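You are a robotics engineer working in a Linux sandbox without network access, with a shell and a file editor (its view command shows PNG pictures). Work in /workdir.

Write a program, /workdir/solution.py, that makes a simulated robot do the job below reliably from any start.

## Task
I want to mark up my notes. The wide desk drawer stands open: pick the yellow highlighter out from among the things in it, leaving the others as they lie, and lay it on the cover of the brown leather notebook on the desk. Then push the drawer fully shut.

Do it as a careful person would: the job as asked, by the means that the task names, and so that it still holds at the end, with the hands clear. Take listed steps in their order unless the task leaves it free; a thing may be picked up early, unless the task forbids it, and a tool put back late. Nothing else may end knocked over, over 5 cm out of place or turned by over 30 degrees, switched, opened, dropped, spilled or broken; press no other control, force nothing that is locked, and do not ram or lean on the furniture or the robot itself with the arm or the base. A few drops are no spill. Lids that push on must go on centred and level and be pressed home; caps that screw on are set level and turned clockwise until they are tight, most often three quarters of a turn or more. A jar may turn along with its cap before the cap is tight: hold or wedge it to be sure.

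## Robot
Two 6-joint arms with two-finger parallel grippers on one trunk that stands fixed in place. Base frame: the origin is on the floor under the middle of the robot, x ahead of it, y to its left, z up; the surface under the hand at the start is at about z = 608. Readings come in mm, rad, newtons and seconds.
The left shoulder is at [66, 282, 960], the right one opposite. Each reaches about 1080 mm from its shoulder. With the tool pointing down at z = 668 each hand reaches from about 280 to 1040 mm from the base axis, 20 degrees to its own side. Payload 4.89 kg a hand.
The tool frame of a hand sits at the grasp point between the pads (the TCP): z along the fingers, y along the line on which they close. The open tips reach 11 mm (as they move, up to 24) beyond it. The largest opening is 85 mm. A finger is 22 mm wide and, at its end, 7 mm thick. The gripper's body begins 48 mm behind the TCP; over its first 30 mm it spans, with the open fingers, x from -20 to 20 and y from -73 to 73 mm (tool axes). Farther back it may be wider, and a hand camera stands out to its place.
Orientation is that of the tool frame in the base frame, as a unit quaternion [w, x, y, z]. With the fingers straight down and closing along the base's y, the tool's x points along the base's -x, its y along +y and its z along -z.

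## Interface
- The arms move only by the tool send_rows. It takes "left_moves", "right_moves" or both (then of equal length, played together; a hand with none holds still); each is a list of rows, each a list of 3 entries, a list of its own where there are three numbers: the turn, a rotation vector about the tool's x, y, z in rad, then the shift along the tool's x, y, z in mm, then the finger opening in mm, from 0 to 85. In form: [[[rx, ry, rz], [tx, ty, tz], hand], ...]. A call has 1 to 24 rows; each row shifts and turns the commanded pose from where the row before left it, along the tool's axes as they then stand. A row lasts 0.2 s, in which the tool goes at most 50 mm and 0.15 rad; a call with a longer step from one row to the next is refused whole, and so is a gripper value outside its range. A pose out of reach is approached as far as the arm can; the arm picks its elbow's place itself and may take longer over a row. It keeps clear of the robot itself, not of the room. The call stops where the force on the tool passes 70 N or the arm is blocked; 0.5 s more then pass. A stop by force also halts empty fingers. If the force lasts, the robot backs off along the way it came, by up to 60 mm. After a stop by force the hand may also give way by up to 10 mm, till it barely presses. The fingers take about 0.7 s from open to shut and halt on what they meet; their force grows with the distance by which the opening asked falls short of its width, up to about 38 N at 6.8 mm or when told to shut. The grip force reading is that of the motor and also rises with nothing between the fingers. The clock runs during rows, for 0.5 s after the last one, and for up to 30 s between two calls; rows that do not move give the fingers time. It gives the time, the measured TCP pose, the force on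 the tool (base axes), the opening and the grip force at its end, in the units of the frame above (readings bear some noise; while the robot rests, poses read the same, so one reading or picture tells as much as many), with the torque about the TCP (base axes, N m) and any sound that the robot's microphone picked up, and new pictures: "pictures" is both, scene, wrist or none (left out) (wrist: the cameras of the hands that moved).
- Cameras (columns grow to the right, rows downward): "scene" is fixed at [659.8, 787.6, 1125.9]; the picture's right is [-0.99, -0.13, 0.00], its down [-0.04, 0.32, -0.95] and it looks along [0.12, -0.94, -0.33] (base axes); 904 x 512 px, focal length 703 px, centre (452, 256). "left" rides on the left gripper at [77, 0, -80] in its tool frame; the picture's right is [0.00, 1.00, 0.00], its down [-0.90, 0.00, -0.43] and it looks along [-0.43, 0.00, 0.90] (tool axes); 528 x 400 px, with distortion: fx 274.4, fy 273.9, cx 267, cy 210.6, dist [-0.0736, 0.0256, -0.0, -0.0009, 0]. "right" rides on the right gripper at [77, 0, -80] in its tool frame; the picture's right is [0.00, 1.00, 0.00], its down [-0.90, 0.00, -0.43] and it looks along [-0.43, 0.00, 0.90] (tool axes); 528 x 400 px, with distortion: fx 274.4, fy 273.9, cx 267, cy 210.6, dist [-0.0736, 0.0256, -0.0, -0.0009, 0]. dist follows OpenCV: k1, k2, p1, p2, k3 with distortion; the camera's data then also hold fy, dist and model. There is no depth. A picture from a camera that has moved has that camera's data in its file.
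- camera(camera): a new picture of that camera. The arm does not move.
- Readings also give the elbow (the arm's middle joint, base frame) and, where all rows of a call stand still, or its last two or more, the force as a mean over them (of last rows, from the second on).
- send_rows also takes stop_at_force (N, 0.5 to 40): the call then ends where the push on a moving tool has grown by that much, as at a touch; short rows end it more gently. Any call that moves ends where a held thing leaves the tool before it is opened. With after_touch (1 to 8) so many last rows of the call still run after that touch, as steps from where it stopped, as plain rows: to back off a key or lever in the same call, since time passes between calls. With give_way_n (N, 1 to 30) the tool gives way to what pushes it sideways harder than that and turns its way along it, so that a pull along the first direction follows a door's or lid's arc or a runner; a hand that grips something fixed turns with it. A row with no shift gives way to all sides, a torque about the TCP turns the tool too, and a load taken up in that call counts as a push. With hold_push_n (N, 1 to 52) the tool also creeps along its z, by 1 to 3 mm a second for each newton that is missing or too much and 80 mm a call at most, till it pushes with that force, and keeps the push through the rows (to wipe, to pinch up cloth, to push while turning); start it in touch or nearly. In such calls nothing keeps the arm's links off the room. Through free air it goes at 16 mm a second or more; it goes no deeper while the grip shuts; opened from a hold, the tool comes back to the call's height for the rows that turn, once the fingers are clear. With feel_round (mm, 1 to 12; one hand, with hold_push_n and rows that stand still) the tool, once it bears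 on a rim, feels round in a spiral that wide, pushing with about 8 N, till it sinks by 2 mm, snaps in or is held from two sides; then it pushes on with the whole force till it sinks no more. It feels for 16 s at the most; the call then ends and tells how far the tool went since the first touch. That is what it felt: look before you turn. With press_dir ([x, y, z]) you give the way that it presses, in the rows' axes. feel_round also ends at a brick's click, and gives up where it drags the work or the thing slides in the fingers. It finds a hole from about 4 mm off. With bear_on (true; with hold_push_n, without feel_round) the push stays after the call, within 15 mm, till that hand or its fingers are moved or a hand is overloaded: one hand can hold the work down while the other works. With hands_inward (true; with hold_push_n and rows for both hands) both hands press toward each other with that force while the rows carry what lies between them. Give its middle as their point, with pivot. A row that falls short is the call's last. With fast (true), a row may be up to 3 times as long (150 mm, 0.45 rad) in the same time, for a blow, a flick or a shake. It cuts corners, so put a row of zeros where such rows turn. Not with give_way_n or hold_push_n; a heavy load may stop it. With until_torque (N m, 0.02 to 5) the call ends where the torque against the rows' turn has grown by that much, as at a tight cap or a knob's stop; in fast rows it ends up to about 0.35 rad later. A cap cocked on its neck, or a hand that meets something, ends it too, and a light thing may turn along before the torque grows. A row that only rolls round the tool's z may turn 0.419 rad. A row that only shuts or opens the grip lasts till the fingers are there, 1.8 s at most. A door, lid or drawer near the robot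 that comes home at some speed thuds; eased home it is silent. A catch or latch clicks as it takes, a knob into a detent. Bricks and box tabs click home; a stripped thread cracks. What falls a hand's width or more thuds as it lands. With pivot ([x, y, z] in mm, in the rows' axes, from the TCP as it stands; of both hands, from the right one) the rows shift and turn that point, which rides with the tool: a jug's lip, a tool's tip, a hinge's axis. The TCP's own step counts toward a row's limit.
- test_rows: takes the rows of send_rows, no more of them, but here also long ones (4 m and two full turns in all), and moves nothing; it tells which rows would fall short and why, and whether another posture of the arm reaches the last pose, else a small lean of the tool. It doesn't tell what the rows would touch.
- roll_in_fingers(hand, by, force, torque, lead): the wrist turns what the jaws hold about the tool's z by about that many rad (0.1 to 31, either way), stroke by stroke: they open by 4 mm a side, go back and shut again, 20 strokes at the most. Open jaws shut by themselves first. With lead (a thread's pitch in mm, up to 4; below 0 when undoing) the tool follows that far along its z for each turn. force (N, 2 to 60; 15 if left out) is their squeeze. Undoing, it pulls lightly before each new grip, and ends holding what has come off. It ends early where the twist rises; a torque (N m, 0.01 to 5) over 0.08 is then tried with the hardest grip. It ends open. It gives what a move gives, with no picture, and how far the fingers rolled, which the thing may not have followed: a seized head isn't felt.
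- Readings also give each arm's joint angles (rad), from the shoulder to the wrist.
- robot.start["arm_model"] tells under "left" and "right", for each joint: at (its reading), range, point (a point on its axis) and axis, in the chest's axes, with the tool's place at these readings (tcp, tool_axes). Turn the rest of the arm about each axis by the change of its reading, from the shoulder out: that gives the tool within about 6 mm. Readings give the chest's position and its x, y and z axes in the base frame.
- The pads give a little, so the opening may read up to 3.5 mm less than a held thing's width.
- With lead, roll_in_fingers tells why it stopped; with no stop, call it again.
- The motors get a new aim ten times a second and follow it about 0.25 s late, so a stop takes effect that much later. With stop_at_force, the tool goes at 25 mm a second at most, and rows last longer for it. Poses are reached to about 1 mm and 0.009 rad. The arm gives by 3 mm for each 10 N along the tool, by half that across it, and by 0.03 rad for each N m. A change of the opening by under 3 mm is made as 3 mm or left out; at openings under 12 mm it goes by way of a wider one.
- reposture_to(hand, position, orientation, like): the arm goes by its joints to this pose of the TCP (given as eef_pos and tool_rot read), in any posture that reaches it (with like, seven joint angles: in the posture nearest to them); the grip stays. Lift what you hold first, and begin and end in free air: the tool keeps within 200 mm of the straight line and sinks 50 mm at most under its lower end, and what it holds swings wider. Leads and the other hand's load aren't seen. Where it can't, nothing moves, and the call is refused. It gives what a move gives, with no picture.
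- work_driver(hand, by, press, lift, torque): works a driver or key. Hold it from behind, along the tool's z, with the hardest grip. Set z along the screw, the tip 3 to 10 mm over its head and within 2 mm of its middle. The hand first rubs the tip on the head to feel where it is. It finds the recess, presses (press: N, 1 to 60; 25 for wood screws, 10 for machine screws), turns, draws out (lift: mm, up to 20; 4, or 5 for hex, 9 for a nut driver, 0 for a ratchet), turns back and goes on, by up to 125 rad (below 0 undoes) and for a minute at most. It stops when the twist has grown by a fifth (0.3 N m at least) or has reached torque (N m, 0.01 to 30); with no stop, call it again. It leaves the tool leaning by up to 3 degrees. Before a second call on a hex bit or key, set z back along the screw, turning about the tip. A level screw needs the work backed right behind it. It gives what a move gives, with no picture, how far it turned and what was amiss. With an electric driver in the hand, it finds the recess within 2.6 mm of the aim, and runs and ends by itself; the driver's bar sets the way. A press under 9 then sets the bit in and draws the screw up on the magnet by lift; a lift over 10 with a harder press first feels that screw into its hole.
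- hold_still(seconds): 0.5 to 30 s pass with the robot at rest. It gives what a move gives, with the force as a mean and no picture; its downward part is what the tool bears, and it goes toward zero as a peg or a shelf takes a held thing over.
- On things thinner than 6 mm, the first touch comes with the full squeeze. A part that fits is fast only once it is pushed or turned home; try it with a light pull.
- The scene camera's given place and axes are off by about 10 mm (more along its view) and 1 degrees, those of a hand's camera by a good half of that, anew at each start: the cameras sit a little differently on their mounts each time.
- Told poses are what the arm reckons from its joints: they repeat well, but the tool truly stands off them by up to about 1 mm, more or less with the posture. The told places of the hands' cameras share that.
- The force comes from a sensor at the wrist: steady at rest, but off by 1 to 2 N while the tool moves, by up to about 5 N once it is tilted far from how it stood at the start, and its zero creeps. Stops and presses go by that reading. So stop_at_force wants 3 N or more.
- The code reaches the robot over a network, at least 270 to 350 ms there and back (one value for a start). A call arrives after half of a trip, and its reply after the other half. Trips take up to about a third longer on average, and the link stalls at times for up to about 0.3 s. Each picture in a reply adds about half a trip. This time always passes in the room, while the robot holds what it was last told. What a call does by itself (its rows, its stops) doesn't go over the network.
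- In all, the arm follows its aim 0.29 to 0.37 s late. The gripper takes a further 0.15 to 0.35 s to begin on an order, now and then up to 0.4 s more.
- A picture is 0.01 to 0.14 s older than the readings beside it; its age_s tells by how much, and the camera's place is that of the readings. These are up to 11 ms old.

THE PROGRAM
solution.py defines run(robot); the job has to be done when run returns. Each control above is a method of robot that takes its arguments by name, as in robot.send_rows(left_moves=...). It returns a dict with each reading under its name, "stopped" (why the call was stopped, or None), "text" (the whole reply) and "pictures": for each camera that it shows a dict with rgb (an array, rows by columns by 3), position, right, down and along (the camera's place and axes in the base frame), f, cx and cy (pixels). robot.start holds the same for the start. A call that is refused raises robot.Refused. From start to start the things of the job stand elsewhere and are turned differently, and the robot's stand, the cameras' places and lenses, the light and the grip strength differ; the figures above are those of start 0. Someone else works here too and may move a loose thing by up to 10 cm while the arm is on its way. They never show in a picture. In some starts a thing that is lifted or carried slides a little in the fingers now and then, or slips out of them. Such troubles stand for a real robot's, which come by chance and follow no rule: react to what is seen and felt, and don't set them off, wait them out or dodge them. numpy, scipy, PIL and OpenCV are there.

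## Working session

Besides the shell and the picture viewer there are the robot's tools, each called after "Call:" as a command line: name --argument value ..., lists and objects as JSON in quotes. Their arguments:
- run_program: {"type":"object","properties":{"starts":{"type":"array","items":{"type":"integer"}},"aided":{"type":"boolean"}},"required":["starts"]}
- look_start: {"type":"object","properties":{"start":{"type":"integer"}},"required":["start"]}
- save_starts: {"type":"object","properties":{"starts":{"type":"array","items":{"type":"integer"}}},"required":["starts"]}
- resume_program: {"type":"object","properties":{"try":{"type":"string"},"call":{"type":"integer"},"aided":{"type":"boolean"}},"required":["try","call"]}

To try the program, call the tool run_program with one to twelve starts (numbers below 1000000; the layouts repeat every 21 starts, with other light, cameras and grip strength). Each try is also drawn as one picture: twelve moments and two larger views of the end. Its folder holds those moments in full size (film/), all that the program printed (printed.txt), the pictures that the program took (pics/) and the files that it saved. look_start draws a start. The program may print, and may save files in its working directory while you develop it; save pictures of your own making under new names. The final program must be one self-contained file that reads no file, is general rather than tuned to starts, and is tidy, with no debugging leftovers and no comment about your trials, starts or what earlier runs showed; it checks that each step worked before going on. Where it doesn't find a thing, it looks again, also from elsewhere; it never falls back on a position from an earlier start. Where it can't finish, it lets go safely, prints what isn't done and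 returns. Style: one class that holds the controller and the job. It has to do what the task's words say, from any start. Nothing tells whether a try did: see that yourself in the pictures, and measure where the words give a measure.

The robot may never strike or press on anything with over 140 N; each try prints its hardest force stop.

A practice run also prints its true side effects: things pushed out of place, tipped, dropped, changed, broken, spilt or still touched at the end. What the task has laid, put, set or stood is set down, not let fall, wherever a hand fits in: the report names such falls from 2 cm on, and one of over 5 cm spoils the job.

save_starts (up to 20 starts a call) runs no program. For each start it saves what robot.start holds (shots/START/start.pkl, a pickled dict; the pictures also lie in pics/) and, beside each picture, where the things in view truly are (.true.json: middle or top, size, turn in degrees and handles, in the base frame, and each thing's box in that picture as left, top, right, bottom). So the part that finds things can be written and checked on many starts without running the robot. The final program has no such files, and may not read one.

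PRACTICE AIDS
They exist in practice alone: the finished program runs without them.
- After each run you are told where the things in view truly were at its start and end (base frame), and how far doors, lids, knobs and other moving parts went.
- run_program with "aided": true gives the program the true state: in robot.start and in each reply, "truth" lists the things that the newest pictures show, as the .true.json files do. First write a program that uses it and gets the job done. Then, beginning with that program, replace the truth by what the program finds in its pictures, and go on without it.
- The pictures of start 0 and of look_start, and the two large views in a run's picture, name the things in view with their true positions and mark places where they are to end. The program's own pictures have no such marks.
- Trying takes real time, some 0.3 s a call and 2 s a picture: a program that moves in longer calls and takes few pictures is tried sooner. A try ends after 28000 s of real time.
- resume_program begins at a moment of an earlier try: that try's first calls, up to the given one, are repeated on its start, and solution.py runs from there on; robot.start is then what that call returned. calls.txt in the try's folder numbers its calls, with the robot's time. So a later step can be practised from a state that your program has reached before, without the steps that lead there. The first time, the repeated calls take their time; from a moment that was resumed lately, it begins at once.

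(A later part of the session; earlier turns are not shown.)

Call:
run_program --starts '[84,85,87,90,70,71,72,73,74,4218,7010,90003]'

```text
start 84: the program ran to its end; ended at 172 s after 87 calls; force stops 0; side effects: none; picture: runs/026_start84/film.png
truly, at the start (base frame, mm): highlighter middle [830.0, 0.0, 617.0], turned 9.0 degrees; leather notebook middle [1018.0, 134.0, 758.0], turned -100.0 degrees; wide desk drawer middle [851.0, -30.0, 636.0], slid to 260.0 (shut 0.0, open 340.0); wide desk drawer key middle [705.0, -464.0, 685.0], turned to -0.0 degrees (shut 0.0, open 90.0); glue stick middle [783.0, -233.0, 620.0], turned -75.0 degrees; marker pen middle [830.0, -167.0, 616.0], turned 93.0 degrees
truly, at the end (base frame, mm): highlighter middle [1004.0, 79.0, 777.0], turned -40.0 degrees; leather notebook middle [1049.0, 70.0, 758.0], turned -100.0 degrees; wide desk drawer middle [1111.0, -30.0, 636.0], slid to 0.0 (shut 0.0, open 340.0); notebook cover middle [1049.0, 68.0, 767.0], turned to -0.0 degrees (shut 0.0, open 170.0); laptop lid middle [1321.0, 137.0, 765.0], turned to -0.0 degrees (shut 0.0, open 110.0); laptop middle [1321.0, 137.0, 756.0], turned -87.0 degrees
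truly, parts that move: wide desk drawer slides from 0 (shut) to 340 (open) mm: 260 at the start, 0 to 260 on the way, 0 at the end; wide desk drawer key turns from 0 (shut) to 90 (open) degrees: -0 at the start, -0 to -0 on the way, -0 at the end; notebook cover turns from 0 (shut) to 170 (open) degrees: -0 at the start, -0 to -0 on the way, -0 at the end; hole punch lever turns from 0 (shut) to 16 (open) degrees: -0 at the start, -0 to -0 on the way, -0 at the end; stapler arm turns from 0 (shut) to 9 (open) degrees: -0 at the start, -0 to -0 on the way, -0 at the end; laptop lid turns from 0 (shut) to 110 (open) degrees: -0 at the start, -0 to -0 on the way, -0 at the end
Done: the highlighter lies on the notebook and the drawer is shut.

start 85: the program ran to its end; ended at 211 s after 120 calls; force stops 0; side effects: none; picture: runs/026_start85/film.png
truly, at the start (base frame, mm): highlighter middle [587.0, -516.0, 617.0], turned -36.0 degrees; leather notebook middle [674.0, -722.0, 758.0], turned -67.0 degrees; wide desk drawer middle [581.0, -552.0, 636.0], slid to 260.0 (shut 0.0, open 340.0); notebook cover middle [674.0, -724.0, 767.0], turned to -0.0 degrees (shut 0.0, open 170.0); marker pen middle [469.0, -634.0, 616.0], turned 48.0 degrees; marker cap middle [505.0, -667.0, 616.0], turned 48.0 degrees; pencil middle [516.0, -601.0, 612.0], turned -37.0 degrees; glue stick middle [389.0, -647.0, 620.0], turned -120.0 degrees; marker pen middle [550.0, -554.0, 616.0], turned 41.0 degrees; marker cap middle [582.0, -590.0, 616.0], turned 41.0 degrees; hole punch lever middle [638.0, -423.0, 666.0], turned to -0.0 degrees (shut 0.0, open 16.0); pencil middle [622.0, -721.0, 612.0], turned -110.0 degrees; index card middle [361.0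, -757.0, 609.0], turned -163.0 degrees; hole punch middle [644.0, -431.0, 627.0], turned -147.0 degrees
truly, at the end (base frame, mm): highlighter middle [671.0, -718.0, 777.0], turned -50.0 degrees; leather notebook middle [674.0, -722.0, 758.0], turned -67.0 degrees; wide desk drawer middle [765.0, -735.0, 636.0], slid to -0.0 (shut 0.0, open 340.0); notebook cover middle [674.0, -724.0, 767.0], turned to -0.0 degrees (shut 0.0, open 170.0); hole punch lever middle [822.0, -606.0, 666.0], turned to -0.0 degrees (shut 0.0, open 16.0); marker pen middle [734.0, -737.0, 617.0], turned 41.0 degrees; marker pen middle [653.0, -818.0, 617.0], turned 48.0 degrees; pencil middle [700.0, -785.0, 612.0], turned -37.0 degrees; marker cap middle [766.0, -774.0, 617.0], turned 41.0 degrees; hole punch middle [827.0, -615.0, 627.0], turned -147.0 degrees; eraser middle [734.0, -1024.0, 755.0], turned -127.0 degrees
truly, parts that move: wide desk drawer slides from 0 (shut) to 340 (open) mm: 260 at the start, -0 to 260 on the way, -0 at the end; notebook cover turns from 0 (shut) to 170 (open) degrees: -0 at the start, -0 to -0 on the way, -0 at the end; hole punch lever turns from 0 (shut) to 16 (open) degrees: -0 at the start, -0 to -0 on the way, -0 at the end; stapler arm turns from 0 (shut) to 9 (open) degrees: -0 at the start, -0 to -0 on the way, -0 at the end; laptop lid turns from 0 (shut) to 110 (open) degrees: -0 at the start, -0 to -0 on the way, -0 at the end
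Setback: the highlighter has moved.
Done: the highlighter lies on the notebook and the drawer is shut.

start 87: the program ran to its end; ended at 222 s after 116 calls; force stops 0; side effects: none; picture: runs/026_start87/film.png
truly, at the start (base frame, mm): highlighter middle [532.0, 601.0, 616.0], turned -47.0 degrees; leather notebook middle [746.0, 602.0, 758.0], turned 61.0 degrees; wide desk drawer middle [587.0, 475.0, 636.0], slid to 260.0 (shut 0.0, open 340.0); stapler arm middle [390.0, 644.0, 649.0], turned to -0.0 degrees (shut 0.0, open 9.0); hole punch lever middle [458.0, 532.0, 666.0], turned to -0.0 degrees (shut 0.0, open 16.0); stapler middle [389.0, 643.0, 624.0], turned 36.0 degrees; hole punch middle [467.0, 537.0, 627.0], turned -57.0 degrees; wide desk drawer key middle [792.0, 64.0, 685.0], turned to -0.0 degrees (shut 0.0, open 90.0); calculator middle [290.0, 742.0, 618.0], turned -38.0 degrees; pen middle [580.0, 651.0, 613.0], turned -31.0 degrees; notebook cover middle [747.0, 603.0, 767.0], turned to -0.0 degrees (shut 0.0, open 170.0); tape dispenser middle [445.0, 856.0, 644.0], turned -25.0 degrees; pen middle [629.0, 672.0, 613.0], turned -50.0 degrees; glue stick middle [683.0, 283.0, 620.0], turned -30.0 degrees; marker pen middle [589.0, 444.0, 616.0], turned 131.0 degrees; marker cap middle [626.0, 475.0, 616.0], turned 131.0 degrees
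truly, at the end (base frame, mm): highlighter middle [744.0, 603.0, 777.0], turned -60.0 degrees; leather notebook middle [746.0, 602.0, 758.0], turned 61.0 degrees; wide desk drawer middle [771.0, 658.0, 636.0], slid to -0.0 (shut 0.0, open 340.0); notebook cover middle [747.0, 603.0, 767.0], turned to -0.0 degrees (shut 0.0, open 170.0); memory stick middle [1067.0, 553.0, 754.0], turned 25.0 degrees; laptop lid middle [801.0, 925.0, 765.0], turned to -0.0 degrees (shut 0.0, open 110.0); laptop middle [801.0, 925.0, 756.0], turned -42.0 degrees
truly, parts that move: wide desk drawer slides from 0 (shut) to 340 (open) mm: 260 at the start, -0 to 329.5 on the way, -0 at the end; stapler arm turns from 0 (shut) to 9 (open) degrees: -0 at the start, -0 to -0 on the way, -0 at the end; hole punch lever turns from 0 (shut) to 16 (open) degrees: -0 at the start, -0 to -0 on the way, -0 at the end; wide desk drawer key turns from 0 (shut) to 90 (open) degrees: -0 at the start, -0 to -0 on the way, -0 at the end; notebook cover turns from 0 (shut) to 170 (open) degrees: -0 at the start, -0 to -0 on the way, -0 at the end; laptop lid turns from 0 (shut) to 110 (open) degrees: -0 at the start, -0 to -0 on the way, -0 at the end
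Done: the highlighter lies on the notebook and the drawer is shut.

start 90: the program ran to its end; ended at 154 s after 83 calls; force stops 0; side effects: none; picture: runs/026_start90/film.png
truly, at the start (base frame, mm): highlighter middle [730.0, 0.0, 617.0], turned 9.0 degrees; leather notebook middle [925.0, -75.0, 758.0], turned 154.0 degrees; wide desk drawer middle [751.0, -30.0, 636.0], slid to 260.0 (shut 0.0, open 340.0); stapler arm middle [731.0, 230.0, 649.0], turned to -0.0 degrees (shut 0.0, open 9.0); hole punch lever middle [700.0, 102.0, 666.0], turned to -0.0 degrees (shut 0.0, open 16.0); stapler middle [730.0, 230.0, 624.0], turned -9.0 degrees; hole punch middle [710.0, 100.0, 627.0], turned -102.0 degrees; wide desk drawer key middle [605.0, -464.0, 685.0], turned to -0.0 degrees (shut 0.0, open 90.0); calculator middle [730.0, 370.0, 618.0], turned -83.0 degrees; glue stick middle [683.0, -233.0, 620.0], turned -75.0 degrees; pen middle [870.0, 100.0, 613.0], turned -76.0 degrees; notebook cover middle [923.0, -74.0, 767.0], turned to -0.0 degrees (shut 0.0, open 170.0); tape dispenser middle [920.0, 340.0, 644.0], turned -70.0 degrees; marker pen middle [730.0, -167.0, 616.0], turned 93.0 degrees
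truly, at the end (base frame, mm): highlighter middle [923.0, -69.0, 777.0], turned -140.0 degrees; leather notebook middle [925.0, -75.0, 758.0], turned 154.0 degrees; wide desk drawer middle [1011.0, -30.0, 636.0], slid to -0.0 (shut 0.0, open 340.0); notebook cover middle [923.0, -74.0, 767.0], turned to -0.0 degrees (shut 0.0, open 170.0); hole punch lever middle [960.0, 102.0, 666.0], turned to -0.0 degrees (shut 0.0, open 16.0); marker pen middle [990.0, -53.0, 617.0], turned 86.0 degrees; marker pen middle [990.0, -167.0, 617.0], turned 93.0 degrees; pencil middle [1000.0, -110.0, 612.0], turned 8.0 degrees; glue stick middle [943.0, -233.0, 621.0], turned -75.0 degrees; marker cap middle [1039.0, -56.0, 617.0], turned 86.0 degrees; hole punch middle [970.0, 100.0, 627.0], turned -102.0 degrees; marker cap middle [1039.0, -165.0, 617.0], turned 93.0 degrees; memory stick middle [1145.0, -314.0, 754.0], turned -20.0 degrees
truly, parts that move: wide desk drawer slides from 0 (shut) to 340 (open) mm: 260 at the start, -0 to 260 on the way, -0 at the end; stapler arm turns from 0 (shut) to 9 (open) degrees: -0 at the start, -0 to -0 on the way, -0 at the end; hole punch lever turns from 0 (shut) to 16 (open) degrees: -0 at the start, -0 to -0 on the way, -0 at the end; wide desk drawer key turns from 0 (shut) to 90 (open) degrees: -0 at the start, -0 to -0 on the way, -0 at the end; notebook cover turns from 0 (shut) to 170 (open) degrees: -0 at the start, -0 to -0 on the way, -0 at the end
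Done: the highlighter lies on the notebook and the drawer is shut.

start 70: the program ran to its end; ended at 209 s after 118 calls; force stops 0; side effects: none; picture: runs/026_start70/film.png
truly, at the start (base frame, mm): highlighter middle [780.0, 0.0, 617.0], turned 9.0 degrees; leather notebook middle [981.0, 177.0, 758.0], turned 160.0 degrees; wide desk drawer middle [801.0, -30.0, 636.0], slid to 260.0 (shut 0.0, open 340.0); wide desk drawer key middle [655.0, -464.0, 685.0], turned to -0.0 degrees (shut 0.0, open 90.0); hole punch lever middle [750.0, 102.0, 666.0], turned to -0.0 degrees (shut 0.0, open 16.0); stapler arm middle [781.0, 230.0, 649.0], turned to -0.0 degrees (shut 0.0, open 9.0); glue stick middle [733.0, -233.0, 620.0], turned -75.0 degrees; hole punch middle [760.0, 100.0, 627.0], turned -102.0 degrees
truly, at the end (base frame, mm): highlighter middle [972.0, 176.0, 777.0], turned 20.0 degrees; leather notebook middle [981.0, 177.0, 758.0], turned 160.0 degrees; wide desk drawer middle [1061.0, -30.0, 636.0], slid to -0.0 (shut 0.0, open 340.0); notebook cover middle [979.0, 178.0, 767.0], turned to -0.0 degrees (shut 0.0, open 170.0); laptop lid middle [1271.0, 137.0, 765.0], turned to -0.0 degrees (shut 0.0, open 110.0); laptop middle [1271.0, 137.0, 756.0], turned -87.0 degrees
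truly, parts that move: wide desk drawer slides from 0 (shut) to 340 (open) mm: 260 at the start, -0 to 260 on the way, -0 at the end; wide desk drawer key turns from 0 (shut) to 90 (open) degrees: -0 at the start, -0 to -0 on the way, -0 at the end; hole punch lever turns from 0 (shut) to 16 (open) degrees: -0 at the start, -0 to -0 on the way, -0 at the end; stapler arm turns from 0 (shut) to 9 (open) degrees: -0 at the start, -0 to -0 on the way, -0 at the end; notebook cover turns from 0 (shut) to 170 (open) degrees: -0 at the start, -0 to -0 on the way, -0 at the end; laptop lid turns from 0 (shut) to 110 (open) degrees: -0 at the start, -0 to -0 on the way, -0 at the end
Setback: the highlighter has moved.
Done: the highlighter lies on the notebook and the drawer is shut.

start 71: the program ran to its end; ended at 161 s after 84 calls; force stops 0; side effects: none; picture: runs/026_start71/film.png
truly, at the start (base frame, mm): highlighter middle [688.0, 48.0, 616.0], turned 2.0 degrees; leather notebook middle [943.0, 80.0, 758.0], turned 108.0 degrees; wide desk drawer middle [751.0, 20.0, 636.0], slid to 260.0 (shut 0.0, open 340.0); wide desk drawer key middle [605.0, -414.0, 685.0], turned to -0.0 degrees (shut 0.0, open 90.0); stapler arm middle [731.0, 280.0, 649.0], turned to -0.0 degrees (shut 0.0, open 9.0); hole punch lever middle [700.0, 152.0, 666.0], turned to -0.0 degrees (shut 0.0, open 16.0); calculator middle [730.0, 420.0, 618.0], turned -83.0 degrees; stapler middle [730.0, 280.0, 624.0], turned -9.0 degrees; glue stick middle [683.0, -183.0, 620.0], turned -75.0 degrees; index card middle [740.0, -280.0, 609.0], turned -118.0 degrees; hole punch middle [710.0, 150.0, 627.0], turned -102.0 degrees
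truly, at the end (base frame, mm): highlighter middle [942.0, 78.0, 777.0], turned 140.0 degrees; leather notebook middle [943.0, 80.0, 758.0], turned 108.0 degrees; wide desk drawer middle [1011.0, 20.0, 636.0], slid to -0.0 (shut 0.0, open 340.0); notebook cover middle [943.0, 82.0, 767.0], turned to -0.0 degrees (shut 0.0, open 170.0); laptop lid middle [1221.0, 187.0, 765.0], turned to -0.0 degrees (shut 0.0, open 110.0); laptop middle [1221.0, 187.0, 756.0], turned -87.0 degrees
truly, parts that move: wide desk drawer slides from 0 (shut) to 340 (open) mm: 260 at the start, -0 to 260 on the way, -0 at the end; wide desk drawer key turns from 0 (shut) to 90 (open) degrees: -0 at the start, -0 to -0 on the way, -0 at the end; stapler arm turns from 0 (shut) to 9 (open) degrees: -0 at the start, -0 to -0 on the way, -0 at the end; hole punch lever turns from 0 (shut) to 16 (open) degrees: -0 at the start, -0 to -0 on the way, -0 at the end; notebook cover turns from 0 (shut) to 170 (open) degrees: -0 at the start, -0 to -0 on the way, -0 at the end; laptop lid turns from 0 (shut) to 110 (open) degrees: -0 at the start, -0 to -0 on the way, -0 at the end
Done: the highlighter lies on the notebook and the drawer is shut.

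start 72: the program ran to its end; ended at 154 s after 82 calls; force stops 0; side effects: none; picture: runs/026_start72/film.png
truly, at the start (base frame, mm): highlighter middle [883.0, -3.0, 616.0], turned -178.0 degrees; leather notebook middle [1040.0, 193.0, 758.0], turned -49.0 degrees; wide desk drawer middle [851.0, -30.0, 636.0], slid to 260.0 (shut 0.0, open 340.0); glue stick middle [783.0, -233.0, 620.0], turned -75.0 degrees; wide desk drawer key middle [705.0, -464.0, 685.0], turned to -0.0 degrees (shut 0.0, open 90.0); marker pen middle [830.0, -167.0, 616.0], turned 93.0 degrees; pencil middle [840.0, -110.0, 612.0], turned 8.0 degrees; marker cap middle [879.0, -165.0, 616.0], turned 93.0 degrees; marker pen middle [830.0, -53.0, 616.0], turned 86.0 degrees; index card middle [840.0, -330.0, 609.0], turned -118.0 degrees; stapler arm middle [831.0, 230.0, 649.0], turned to -0.0 degrees (shut 0.0, open 9.0); calculator middle [830.0, 370.0, 618.0], turned -83.0 degrees
truly, at the end (base frame, mm): highlighter middle [1050.0, 192.0, 777.0], turned 170.0 degrees; leather notebook middle [1040.0, 193.0, 758.0], turned -49.0 degrees; wide desk drawer middle [1111.0, -30.0, 636.0], slid to -0.0 (shut 0.0, open 340.0); notebook cover middle [1042.0, 191.0, 767.0], turned to -0.0 degrees (shut 0.0, open 170.0); laptop lid middle [1321.0, 137.0, 765.0], turned to -0.0 degrees (shut 0.0, open 110.0); laptop middle [1321.0, 137.0, 756.0], turned -87.0 degrees
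truly, parts that move: wide desk drawer slides from 0 (shut) to 340 (open) mm: 260 at the start, -0 to 260 on the way, -0 at the end; wide desk drawer key turns from 0 (shut) to 90 (open) degrees: -0 at the start, -0 to -0 on the way, -0 at the end; stapler arm turns from 0 (shut) to 9 (open) degrees: -0 at the start, -0 to -0 on the way, -0 at the end; notebook cover turns from 0 (shut) to 170 (open) degrees: -0 at the start, -0 to -0 on the way, -0 at the end; hole punch lever turns from 0 (shut) to 16 (open) degrees: -0 at the start, -0 to -0 on the way, -0 at the end; laptop lid turns from 0 (shut) to 110 (open) degrees: -0 at the start, -0 to -0 on the way, -0 at the end
Done: the highlighter lies on the notebook and the drawer is shut.

start 73: the program ran to its end; ended at 285 s after 165 calls; force stops 0; side effects: none; picture: runs/026_start73/film.png
truly, at the start (base frame, mm): highlighter middle [730.0, -50.0, 617.0], turned 9.0 degrees; leather notebook middle [909.0, 50.0, 758.0], turned -12.0 degrees; wide desk drawer middle [751.0, -80.0, 636.0], slid to 260.0 (shut 0.0, open 340.0); stapler arm middle [731.0, 180.0, 649.0], turned to -0.0 degrees (shut 0.0, open 9.0); calculator middle [730.0, 320.0, 618.0], turned -83.0 degrees; stapler middle [730.0, 180.0, 624.0], turned -9.0 degrees; notebook cover middle [911.0, 50.0, 767.0], turned to -0.0 degrees (shut 0.0, open 170.0); hole punch lever middle [700.0, 52.0, 666.0], turned to -0.0 degrees (shut 0.0, open 16.0); tape dispenser middle [920.0, 290.0, 644.0], turned -70.0 degrees; wide desk drawer key middle [605.0, -514.0, 685.0], turned to -0.0 degrees (shut 0.0, open 90.0); hole punch middle [710.0, 50.0, 627.0], turned -102.0 degrees; glue stick middle [683.0, -283.0,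 620.0], turned -75.0 degrees; pen middle [870.0, 50.0, 613.0], turned -76.0 degrees; index card middle [740.0, -380.0, 609.0], turned -118.0 degrees
truly, at the end (base frame, mm): highlighter middle [901.0, 47.0, 777.0], turned 20.0 degrees; leather notebook middle [909.0, 50.0, 758.0], turned -12.0 degrees; wide desk drawer middle [1011.0, -80.0, 636.0], slid to -0.0 (shut 0.0, open 340.0); notebook cover middle [911.0, 50.0, 767.0], turned to -0.0 degrees (shut 0.0, open 170.0); laptop lid middle [1221.0, 87.0, 765.0], turned to -0.0 degrees (shut 0.0, open 110.0); laptop middle [1221.0, 87.0, 756.0], turned -87.0 degrees
truly, parts that move: wide desk drawer slides from 0 (shut) to 340 (open) mm: 260 at the start, -0 to 260 on the way, -0 at the end; stapler arm turns from 0 (shut) to 9 (open) degrees: -0 at the start, -0 to -0 on the way, -0 at the end; notebook cover turns from 0 (shut) to 170 (open) degrees: -0 at the start, -0 to -0 on the way, -0 at the end; hole punch lever turns from 0 (shut) to 16 (open) degrees: -0 at the start, -0 to -0 on the way, -0 at the end; wide desk drawer key turns from 0 (shut) to 90 (open) degrees: -0 at the start, -0 to -0 on the way, -0 at the end; laptop lid turns from 0 (shut) to 110 (open) degrees: -0 at the start, -0 to -0 on the way, -0 at the end
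Setback: the highlighter slipped out on the way up.
Setback: the highlighter has moved.
Done: the highlighter lies on the notebook and the drawer is shut.

start 74: the program ran to its end; ended at 160 s after 82 calls; force stops 0; side effects: none; picture: runs/026_start74/film.png
truly, at the start (base frame, mm): highlighter middle [516.0, 516.0, 617.0], turned 54.0 degrees; leather notebook middle [761.0, 520.0, 758.0], turned 36.0 degrees; wide desk drawer middle [552.0, 510.0, 636.0], slid to 260.0 (shut 0.0, open 340.0); hole punch lever middle [423.0, 567.0, 666.0], turned to -0.0 degrees (shut 0.0, open 16.0); hole punch middle [431.0, 573.0, 627.0], turned -57.0 degrees; stapler arm middle [355.0, 680.0, 649.0], turned to -0.0 degrees (shut 0.0, open 9.0); wide desk drawer key middle [756.0, 100.0, 685.0], turned to -0.0 degrees (shut 0.0, open 90.0); stapler middle [354.0, 679.0, 624.0], turned 36.0 degrees; marker pen middle [554.0, 479.0, 616.0], turned 131.0 degrees; marker cap middle [590.0, 511.0, 616.0], turned 131.0 degrees; pen middle [544.0, 686.0, 613.0], turned -31.0 degrees; notebook cover middle [763.0, 521.0, 767.0], turned to -0.0 degrees (shut 0.0, open 170.0); pencil middle [601.0, 445.0, 612.0], turned 53.0 degrees; pen middle [594.0, 707.0, 613.0], turned -50.0 degrees; marker pen middle [635.0, 398.0, 616.0], turned 138.0 degrees; marker cap middle [667.0, 434.0, 616.0], turned 138.0 degrees
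truly, at the end (base frame, mm): highlighter middle [757.0, 516.0, 777.0], turned 50.0 degrees; leather notebook middle [761.0, 520.0, 758.0], turned 36.0 degrees; wide desk drawer middle [735.0, 694.0, 636.0], slid to -0.0 (shut 0.0, open 340.0); notebook cover middle [763.0, 521.0, 767.0], turned to -0.0 degrees (shut 0.0, open 170.0); memory stick middle [1031.0, 588.0, 754.0], turned 25.0 degrees; eraser middle [1025.0, 663.0, 755.0], turned -37.0 degrees; wide desk drawer key middle [940.0, 283.0, 685.0], turned to -0.0 degrees (shut 0.0, open 90.0)
truly, parts that move: wide desk drawer slides from 0 (shut) to 340 (open) mm: 260 at the start, -0 to 260 on the way, -0 at the end; hole punch lever turns from 0 (shut) to 16 (open) degrees: -0 at the start, -0 to -0 on the way, -0 at the end; stapler arm turns from 0 (shut) to 9 (open) degrees: -0 at the start, -0 to -0 on the way, -0 at the end; wide desk drawer key turns from 0 (shut) to 90 (open) degrees: -0 at the start, -0 to -0 on the way, -0 at the end; notebook cover turns from 0 (shut) to 170 (open) degrees: -0 at the start, -0 to -0 on the way, -0 at the end
Done: the highlighter lies on the notebook and the drawer is shut.

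start 4218: the program ran to its end; ended at 203 s after 119 calls; force stops 0; side effects: none; picture: runs/026_start4218/film.png
truly, at the start (base frame, mm): highlighter middle [780.0, 0.0, 617.0], turned 9.0 degrees; leather notebook middle [951.0, -83.0, 758.0], turned 177.0 degrees; wide desk drawer middle [801.0, -30.0, 636.0], slid to 260.0 (shut 0.0, open 340.0); hole punch lever middle [750.0, 102.0, 666.0], turned to -0.0 degrees (shut 0.0, open 16.0); stapler arm middle [781.0, 230.0, 649.0], turned to -0.0 degrees (shut 0.0, open 9.0); hole punch middle [760.0, 100.0, 627.0], turned -102.0 degrees; stapler middle [780.0, 230.0, 624.0], turned -9.0 degrees; glue stick middle [733.0, -233.0, 620.0], turned -75.0 degrees; wide desk drawer key middle [655.0, -464.0, 685.0], turned to -0.0 degrees (shut 0.0, open 90.0); marker pen middle [780.0, -167.0, 616.0], turned 93.0 degrees; calculator middle [780.0, 370.0, 618.0], turned -83.0 degrees; notebook cover middle [949.0, -83.0, 767.0], turned to -0.0 degrees (shut 0.0, open 170.0); pencil middle [790.0, -110.0, 612.0], turned 8.0 degrees; index card middle [790.0, -330.0, 609.0], turned -118.0 degrees; marker cap middle [829.0, -165.0, 616.0], turned 93.0 degrees; marker pen middle [780.0, -53.0, 616.0], turned 86.0 degrees
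truly, at the end (base frame, mm): highlighter middle [942.0, -84.0, 777.0], turned 0.0 degrees; leather notebook middle [951.0, -83.0, 758.0], turned 177.0 degrees; wide desk drawer middle [1061.0, -30.0, 636.0], slid to -0.0 (shut 0.0, open 340.0); notebook cover middle [949.0, -83.0, 767.0], turned to -0.0 degrees (shut 0.0, open 170.0); hole punch lever middle [1010.0, 102.0, 666.0], turned to -0.0 degrees (shut 0.0, open 16.0); marker pen middle [1040.0, -53.0, 617.0], turned 86.0 degrees; marker pen middle [1040.0, -167.0, 617.0], turned 93.0 degrees; glue stick middle [993.0, -233.0, 621.0], turned -75.0 degrees; pencil middle [1050.0, -110.0, 612.0], turned 8.0 degrees; marker cap middle [1089.0, -56.0, 617.0], turned 86.0 degrees; marker cap middle [1089.0, -165.0, 617.0], turned 93.0 degrees; hole punch middle [1020.0, 100.0, 627.0], turned -102.0 degrees
truly, parts that move: wide desk drawer slides from 0 (shut) to 340 (open) mm: 260 at the start, -0 to 260 on the way, -0 at the end; hole punch lever turns from 0 (shut) to 16 (open) degrees: -0 at the start, -0 to -0 on the way, -0 at the end; stapler arm turns from 0 (shut) to 9 (open) degrees: -0 at the start, -0 to -0 on the way, -0 at the end; wide desk drawer key turns from 0 (shut) to 90 (open) degrees: -0 at the start, -0 to -0 on the way, -0 at the end; notebook cover turns from 0 (shut) to 170 (open) degrees: -0 at the start, -0 to -0 on the way, -0 at the end
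Setback: the highlighter has moved.
Done: the highlighter lies on the notebook and the drawer is shut.

start 7010: the program ran to its end; ended at 157 s after 85 calls; force stops 0; side effects: none; picture: runs/026_start7010/film.png
truly, at the start (base frame, mm): highlighter middle [680.0, 0.0, 617.0], turned 9.0 degrees; leather notebook middle [887.0, 163.0, 758.0], turned -111.0 degrees; wide desk drawer middle [701.0, -30.0, 636.0], slid to 260.0 (shut 0.0, open 340.0); wide desk drawer key middle [555.0, -464.0, 685.0], turned to -0.0 degrees (shut 0.0, open 90.0); notebook cover middle [887.0, 161.0, 767.0], turned to -0.0 degrees (shut 0.0, open 170.0); stapler arm middle [681.0, 230.0, 649.0], turned to -0.0 degrees (shut 0.0, open 9.0); glue stick middle [633.0, -233.0, 620.0], turned -75.0 degrees; index card middle [690.0, -330.0, 609.0], turned -118.0 degrees; calculator middle [680.0, 370.0, 618.0], turned -83.0 degrees; marker pen middle [680.0, -167.0, 616.0], turned 93.0 degrees; marker cap middle [729.0, -165.0, 616.0], turned 93.0 degrees; stapler middle [680.0, 230.0, 624.0], turned -9.0 degrees; hole punch lever middle [650.0, 102.0, 666.0], turned to -0.0 degrees (shut 0.0, open 16.0); tape dispenser middle [870.0, 340.0, 644.0], turned -70.0 degrees
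truly, at the end (base frame, mm): highlighter middle [895.0, 218.0, 777.0], turned 30.0 degrees; leather notebook middle [899.0, 223.0, 758.0], turned -113.0 degrees; wide desk drawer middle [961.0, -30.0, 636.0], slid to -0.0 (shut 0.0, open 340.0); notebook cover middle [899.0, 222.0, 767.0], turned to -0.0 degrees (shut 0.0, open 170.0); laptop lid middle [1171.0, 137.0, 765.0], turned to -0.0 degrees (shut 0.0, open 110.0); laptop middle [1171.0, 137.0, 756.0], turned -87.0 degrees
truly, parts that move: wide desk drawer slides from 0 (shut) to 340 (open) mm: 260 at the start, -0 to 260 on the way, -0 at the end; wide desk drawer key turns from 0 (shut) to 90 (open) degrees: -0 at the start, -0 to -0 on the way, -0 at the end; notebook cover turns from 0 (shut) to 170 (open) degrees: -0 at the start, -0 to -0 on the way, -0 at the end; stapler arm turns from 0 (shut) to 9 (open) degrees: -0 at the start, -0 to -0 on the way, -0 at the end; hole punch lever turns from 0 (shut) to 16 (open) degrees: -0 at the start, -0 to -0 on the way, -0 at the end; laptop lid turns from 0 (shut) to 110 (open) degrees: -0 at the start, -0 to -0 on the way, -0 at the end
Done: the highlighter lies on the notebook and the drawer is shut.

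start 90003: the program ran to its end; ended at 209 s after 119 calls; force stops 0; side effects: none; picture: runs/026_start90003/film.png
truly, at the start (base frame, mm): highlighter middle [780.0, 0.0, 617.0], turned 9.0 degrees; leather notebook middle [951.0, -83.0, 758.0], turned 177.0 degrees; wide desk drawer middle [801.0, -30.0, 636.0], slid to 260.0 (shut 0.0, open 340.0); wide desk drawer key middle [655.0, -464.0, 685.0], turned to -0.0 degrees (shut 0.0, open 90.0); glue stick middle [733.0, -233.0, 620.0], turned -75.0 degrees; marker pen middle [780.0, -167.0, 616.0], turned 93.0 degrees; index card middle [790.0, -330.0, 609.0], turned -118.0 degrees; marker cap middle [829.0, -165.0, 616.0], turned 93.0 degrees; notebook cover middle [949.0, -83.0, 767.0], turned to -0.0 degrees (shut 0.0, open 170.0); pencil middle [790.0, -110.0, 612.0], turned 8.0 degrees; marker pen middle [780.0, -53.0, 616.0], turned 86.0 degrees; hole punch lever middle [750.0, 102.0, 666.0], turned to -0.0 degrees (shut 0.0, open 16.0); marker cap middle [829.0, -56.0, 616.0], turned 86.0 degrees
truly, at the end (base frame, mm): highlighter middle [944.0, -80.0, 777.0], turned 0.0 degrees; leather notebook middle [951.0, -83.0, 758.0], turned 177.0 degrees; wide desk drawer middle [1061.0, -30.0, 636.0], slid to -0.0 (shut 0.0, open 340.0); notebook cover middle [949.0, -83.0, 767.0], turned to -0.0 degrees (shut 0.0, open 170.0); hole punch lever middle [1010.0, 102.0, 666.0], turned to -0.0 degrees (shut 0.0, open 16.0); marker pen middle [1040.0, -53.0, 617.0], turned 86.0 degrees; marker pen middle [1040.0, -167.0, 617.0], turned 93.0 degrees; glue stick middle [993.0, -233.0, 621.0], turned -75.0 degrees; pencil middle [1050.0, -110.0, 612.0], turned 8.0 degrees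; marker cap middle [1089.0, -56.0, 617.0], turned 86.0 degrees; marker cap middle [1089.0, -165.0, 617.0], turned 93.0 degrees; hole punch middle [1020.0, 100.0, 627.0], turned -102.0 degrees
truly, parts that move: wide desk drawer slides from 0 (shut) to 340 (open) mm: 260 at the start, -0 to 260 on the way, -0 at the end; wide desk drawer key turns from 0 (shut) to 90 (open) degrees: -0 at the start, -0 to -0 on the way, -0 at the end; notebook cover turns from 0 (shut) to 170 (open) degrees: -0 at the start, -0 to -0 on the way, -0 at the end; hole punch lever turns from 0 (shut) to 16 (open) degrees: -0 at the start, -0 to -0 on the way, -0 at the end; stapler arm turns from 0 (shut) to 9 (open) degrees: -0 at the start, -0 to -0 on the way, -0 at the end
Setback: the highlighter has moved.
Done: the highlighter lies on the notebook and the drawer is shut.
```

View /workdir/runs/025_start60/film.png

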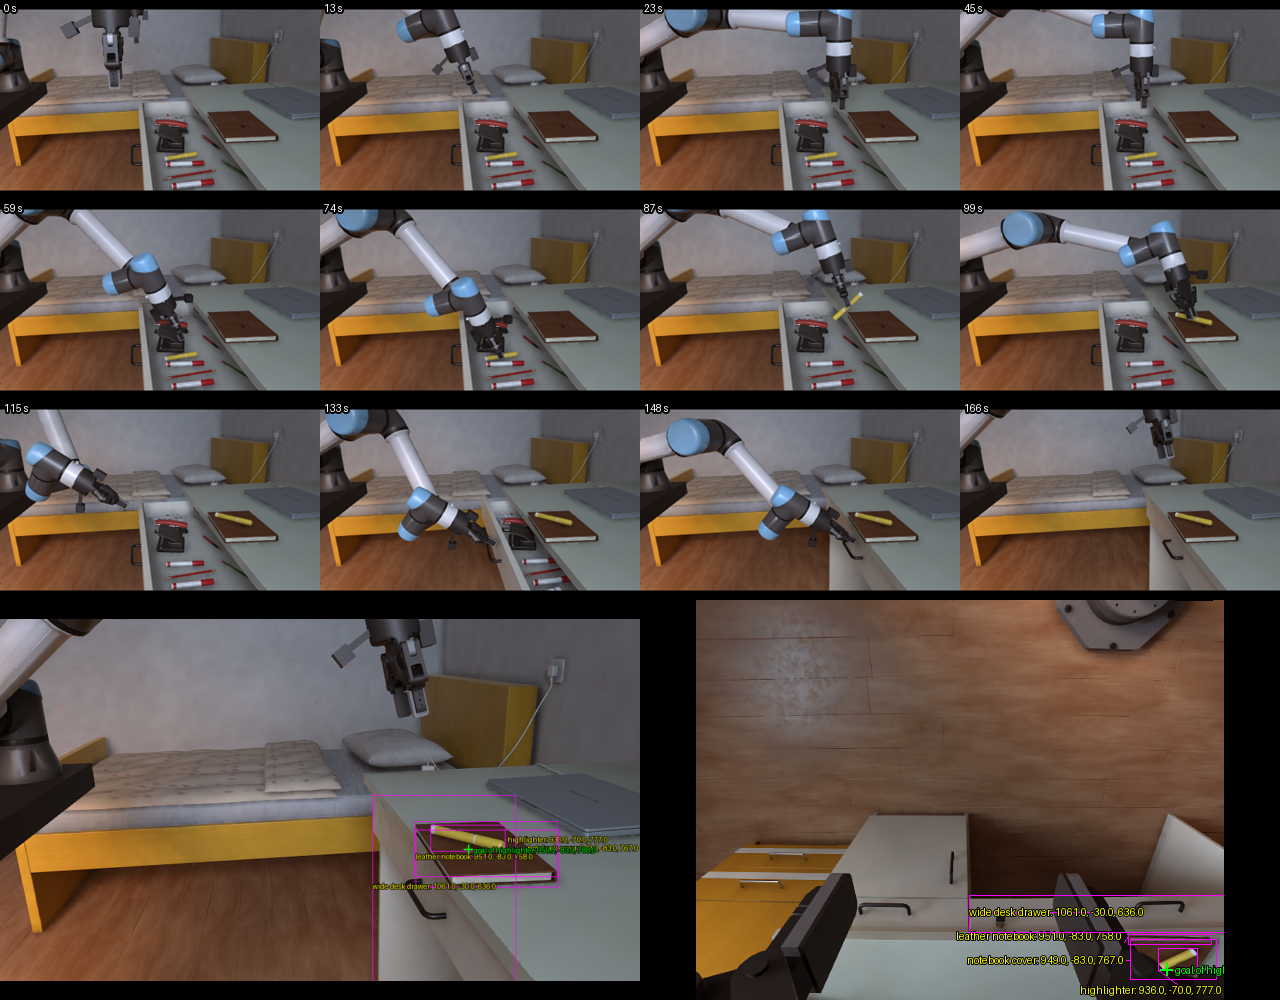

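View /workdir/runs/026_start84/film.png

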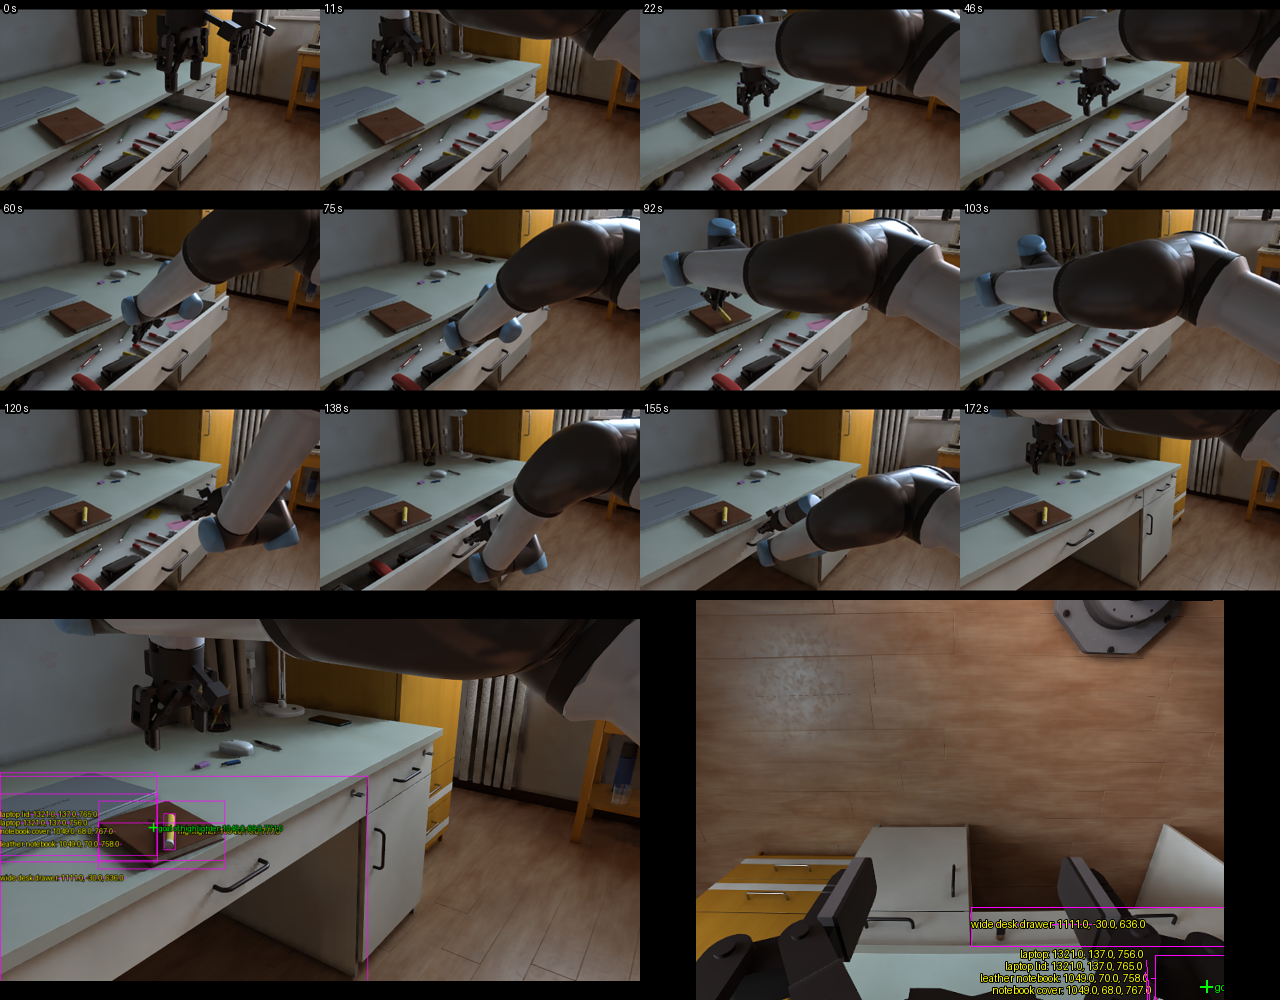

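```bash
cd /workdir && cmp solution.py main.py && cmp solution.py runs/026_start84/solution.py && echo same; grep -nE "open\(|pickle|truth|imwrite|^class |^def run" solution.py; awk 'length>120' solution.py | wc -l; grep -c "has moved" runs/02[56]_*/printed.txt | grep -v ":0"; grep -l slipped runs/02[56]_*/printed.txt; grep -L "^Done" runs/02[56]_*/printed.txt
```

```text
same
62:class HighlighterJob:
1043:def run(robot):
0
runs/025_start58/printed.txt:1
runs/025_start59/printed.txt:1
runs/025_start61/printed.txt:1
runs/025_start68/printed.txt:1
runs/026_start4218/printed.txt:1
runs/026_start70/printed.txt:1
runs/026_start73/printed.txt:1
runs/026_start85/printed.txt:1
runs/026_start90003/printed.txt:1
runs/026_start73/printed.txt
```

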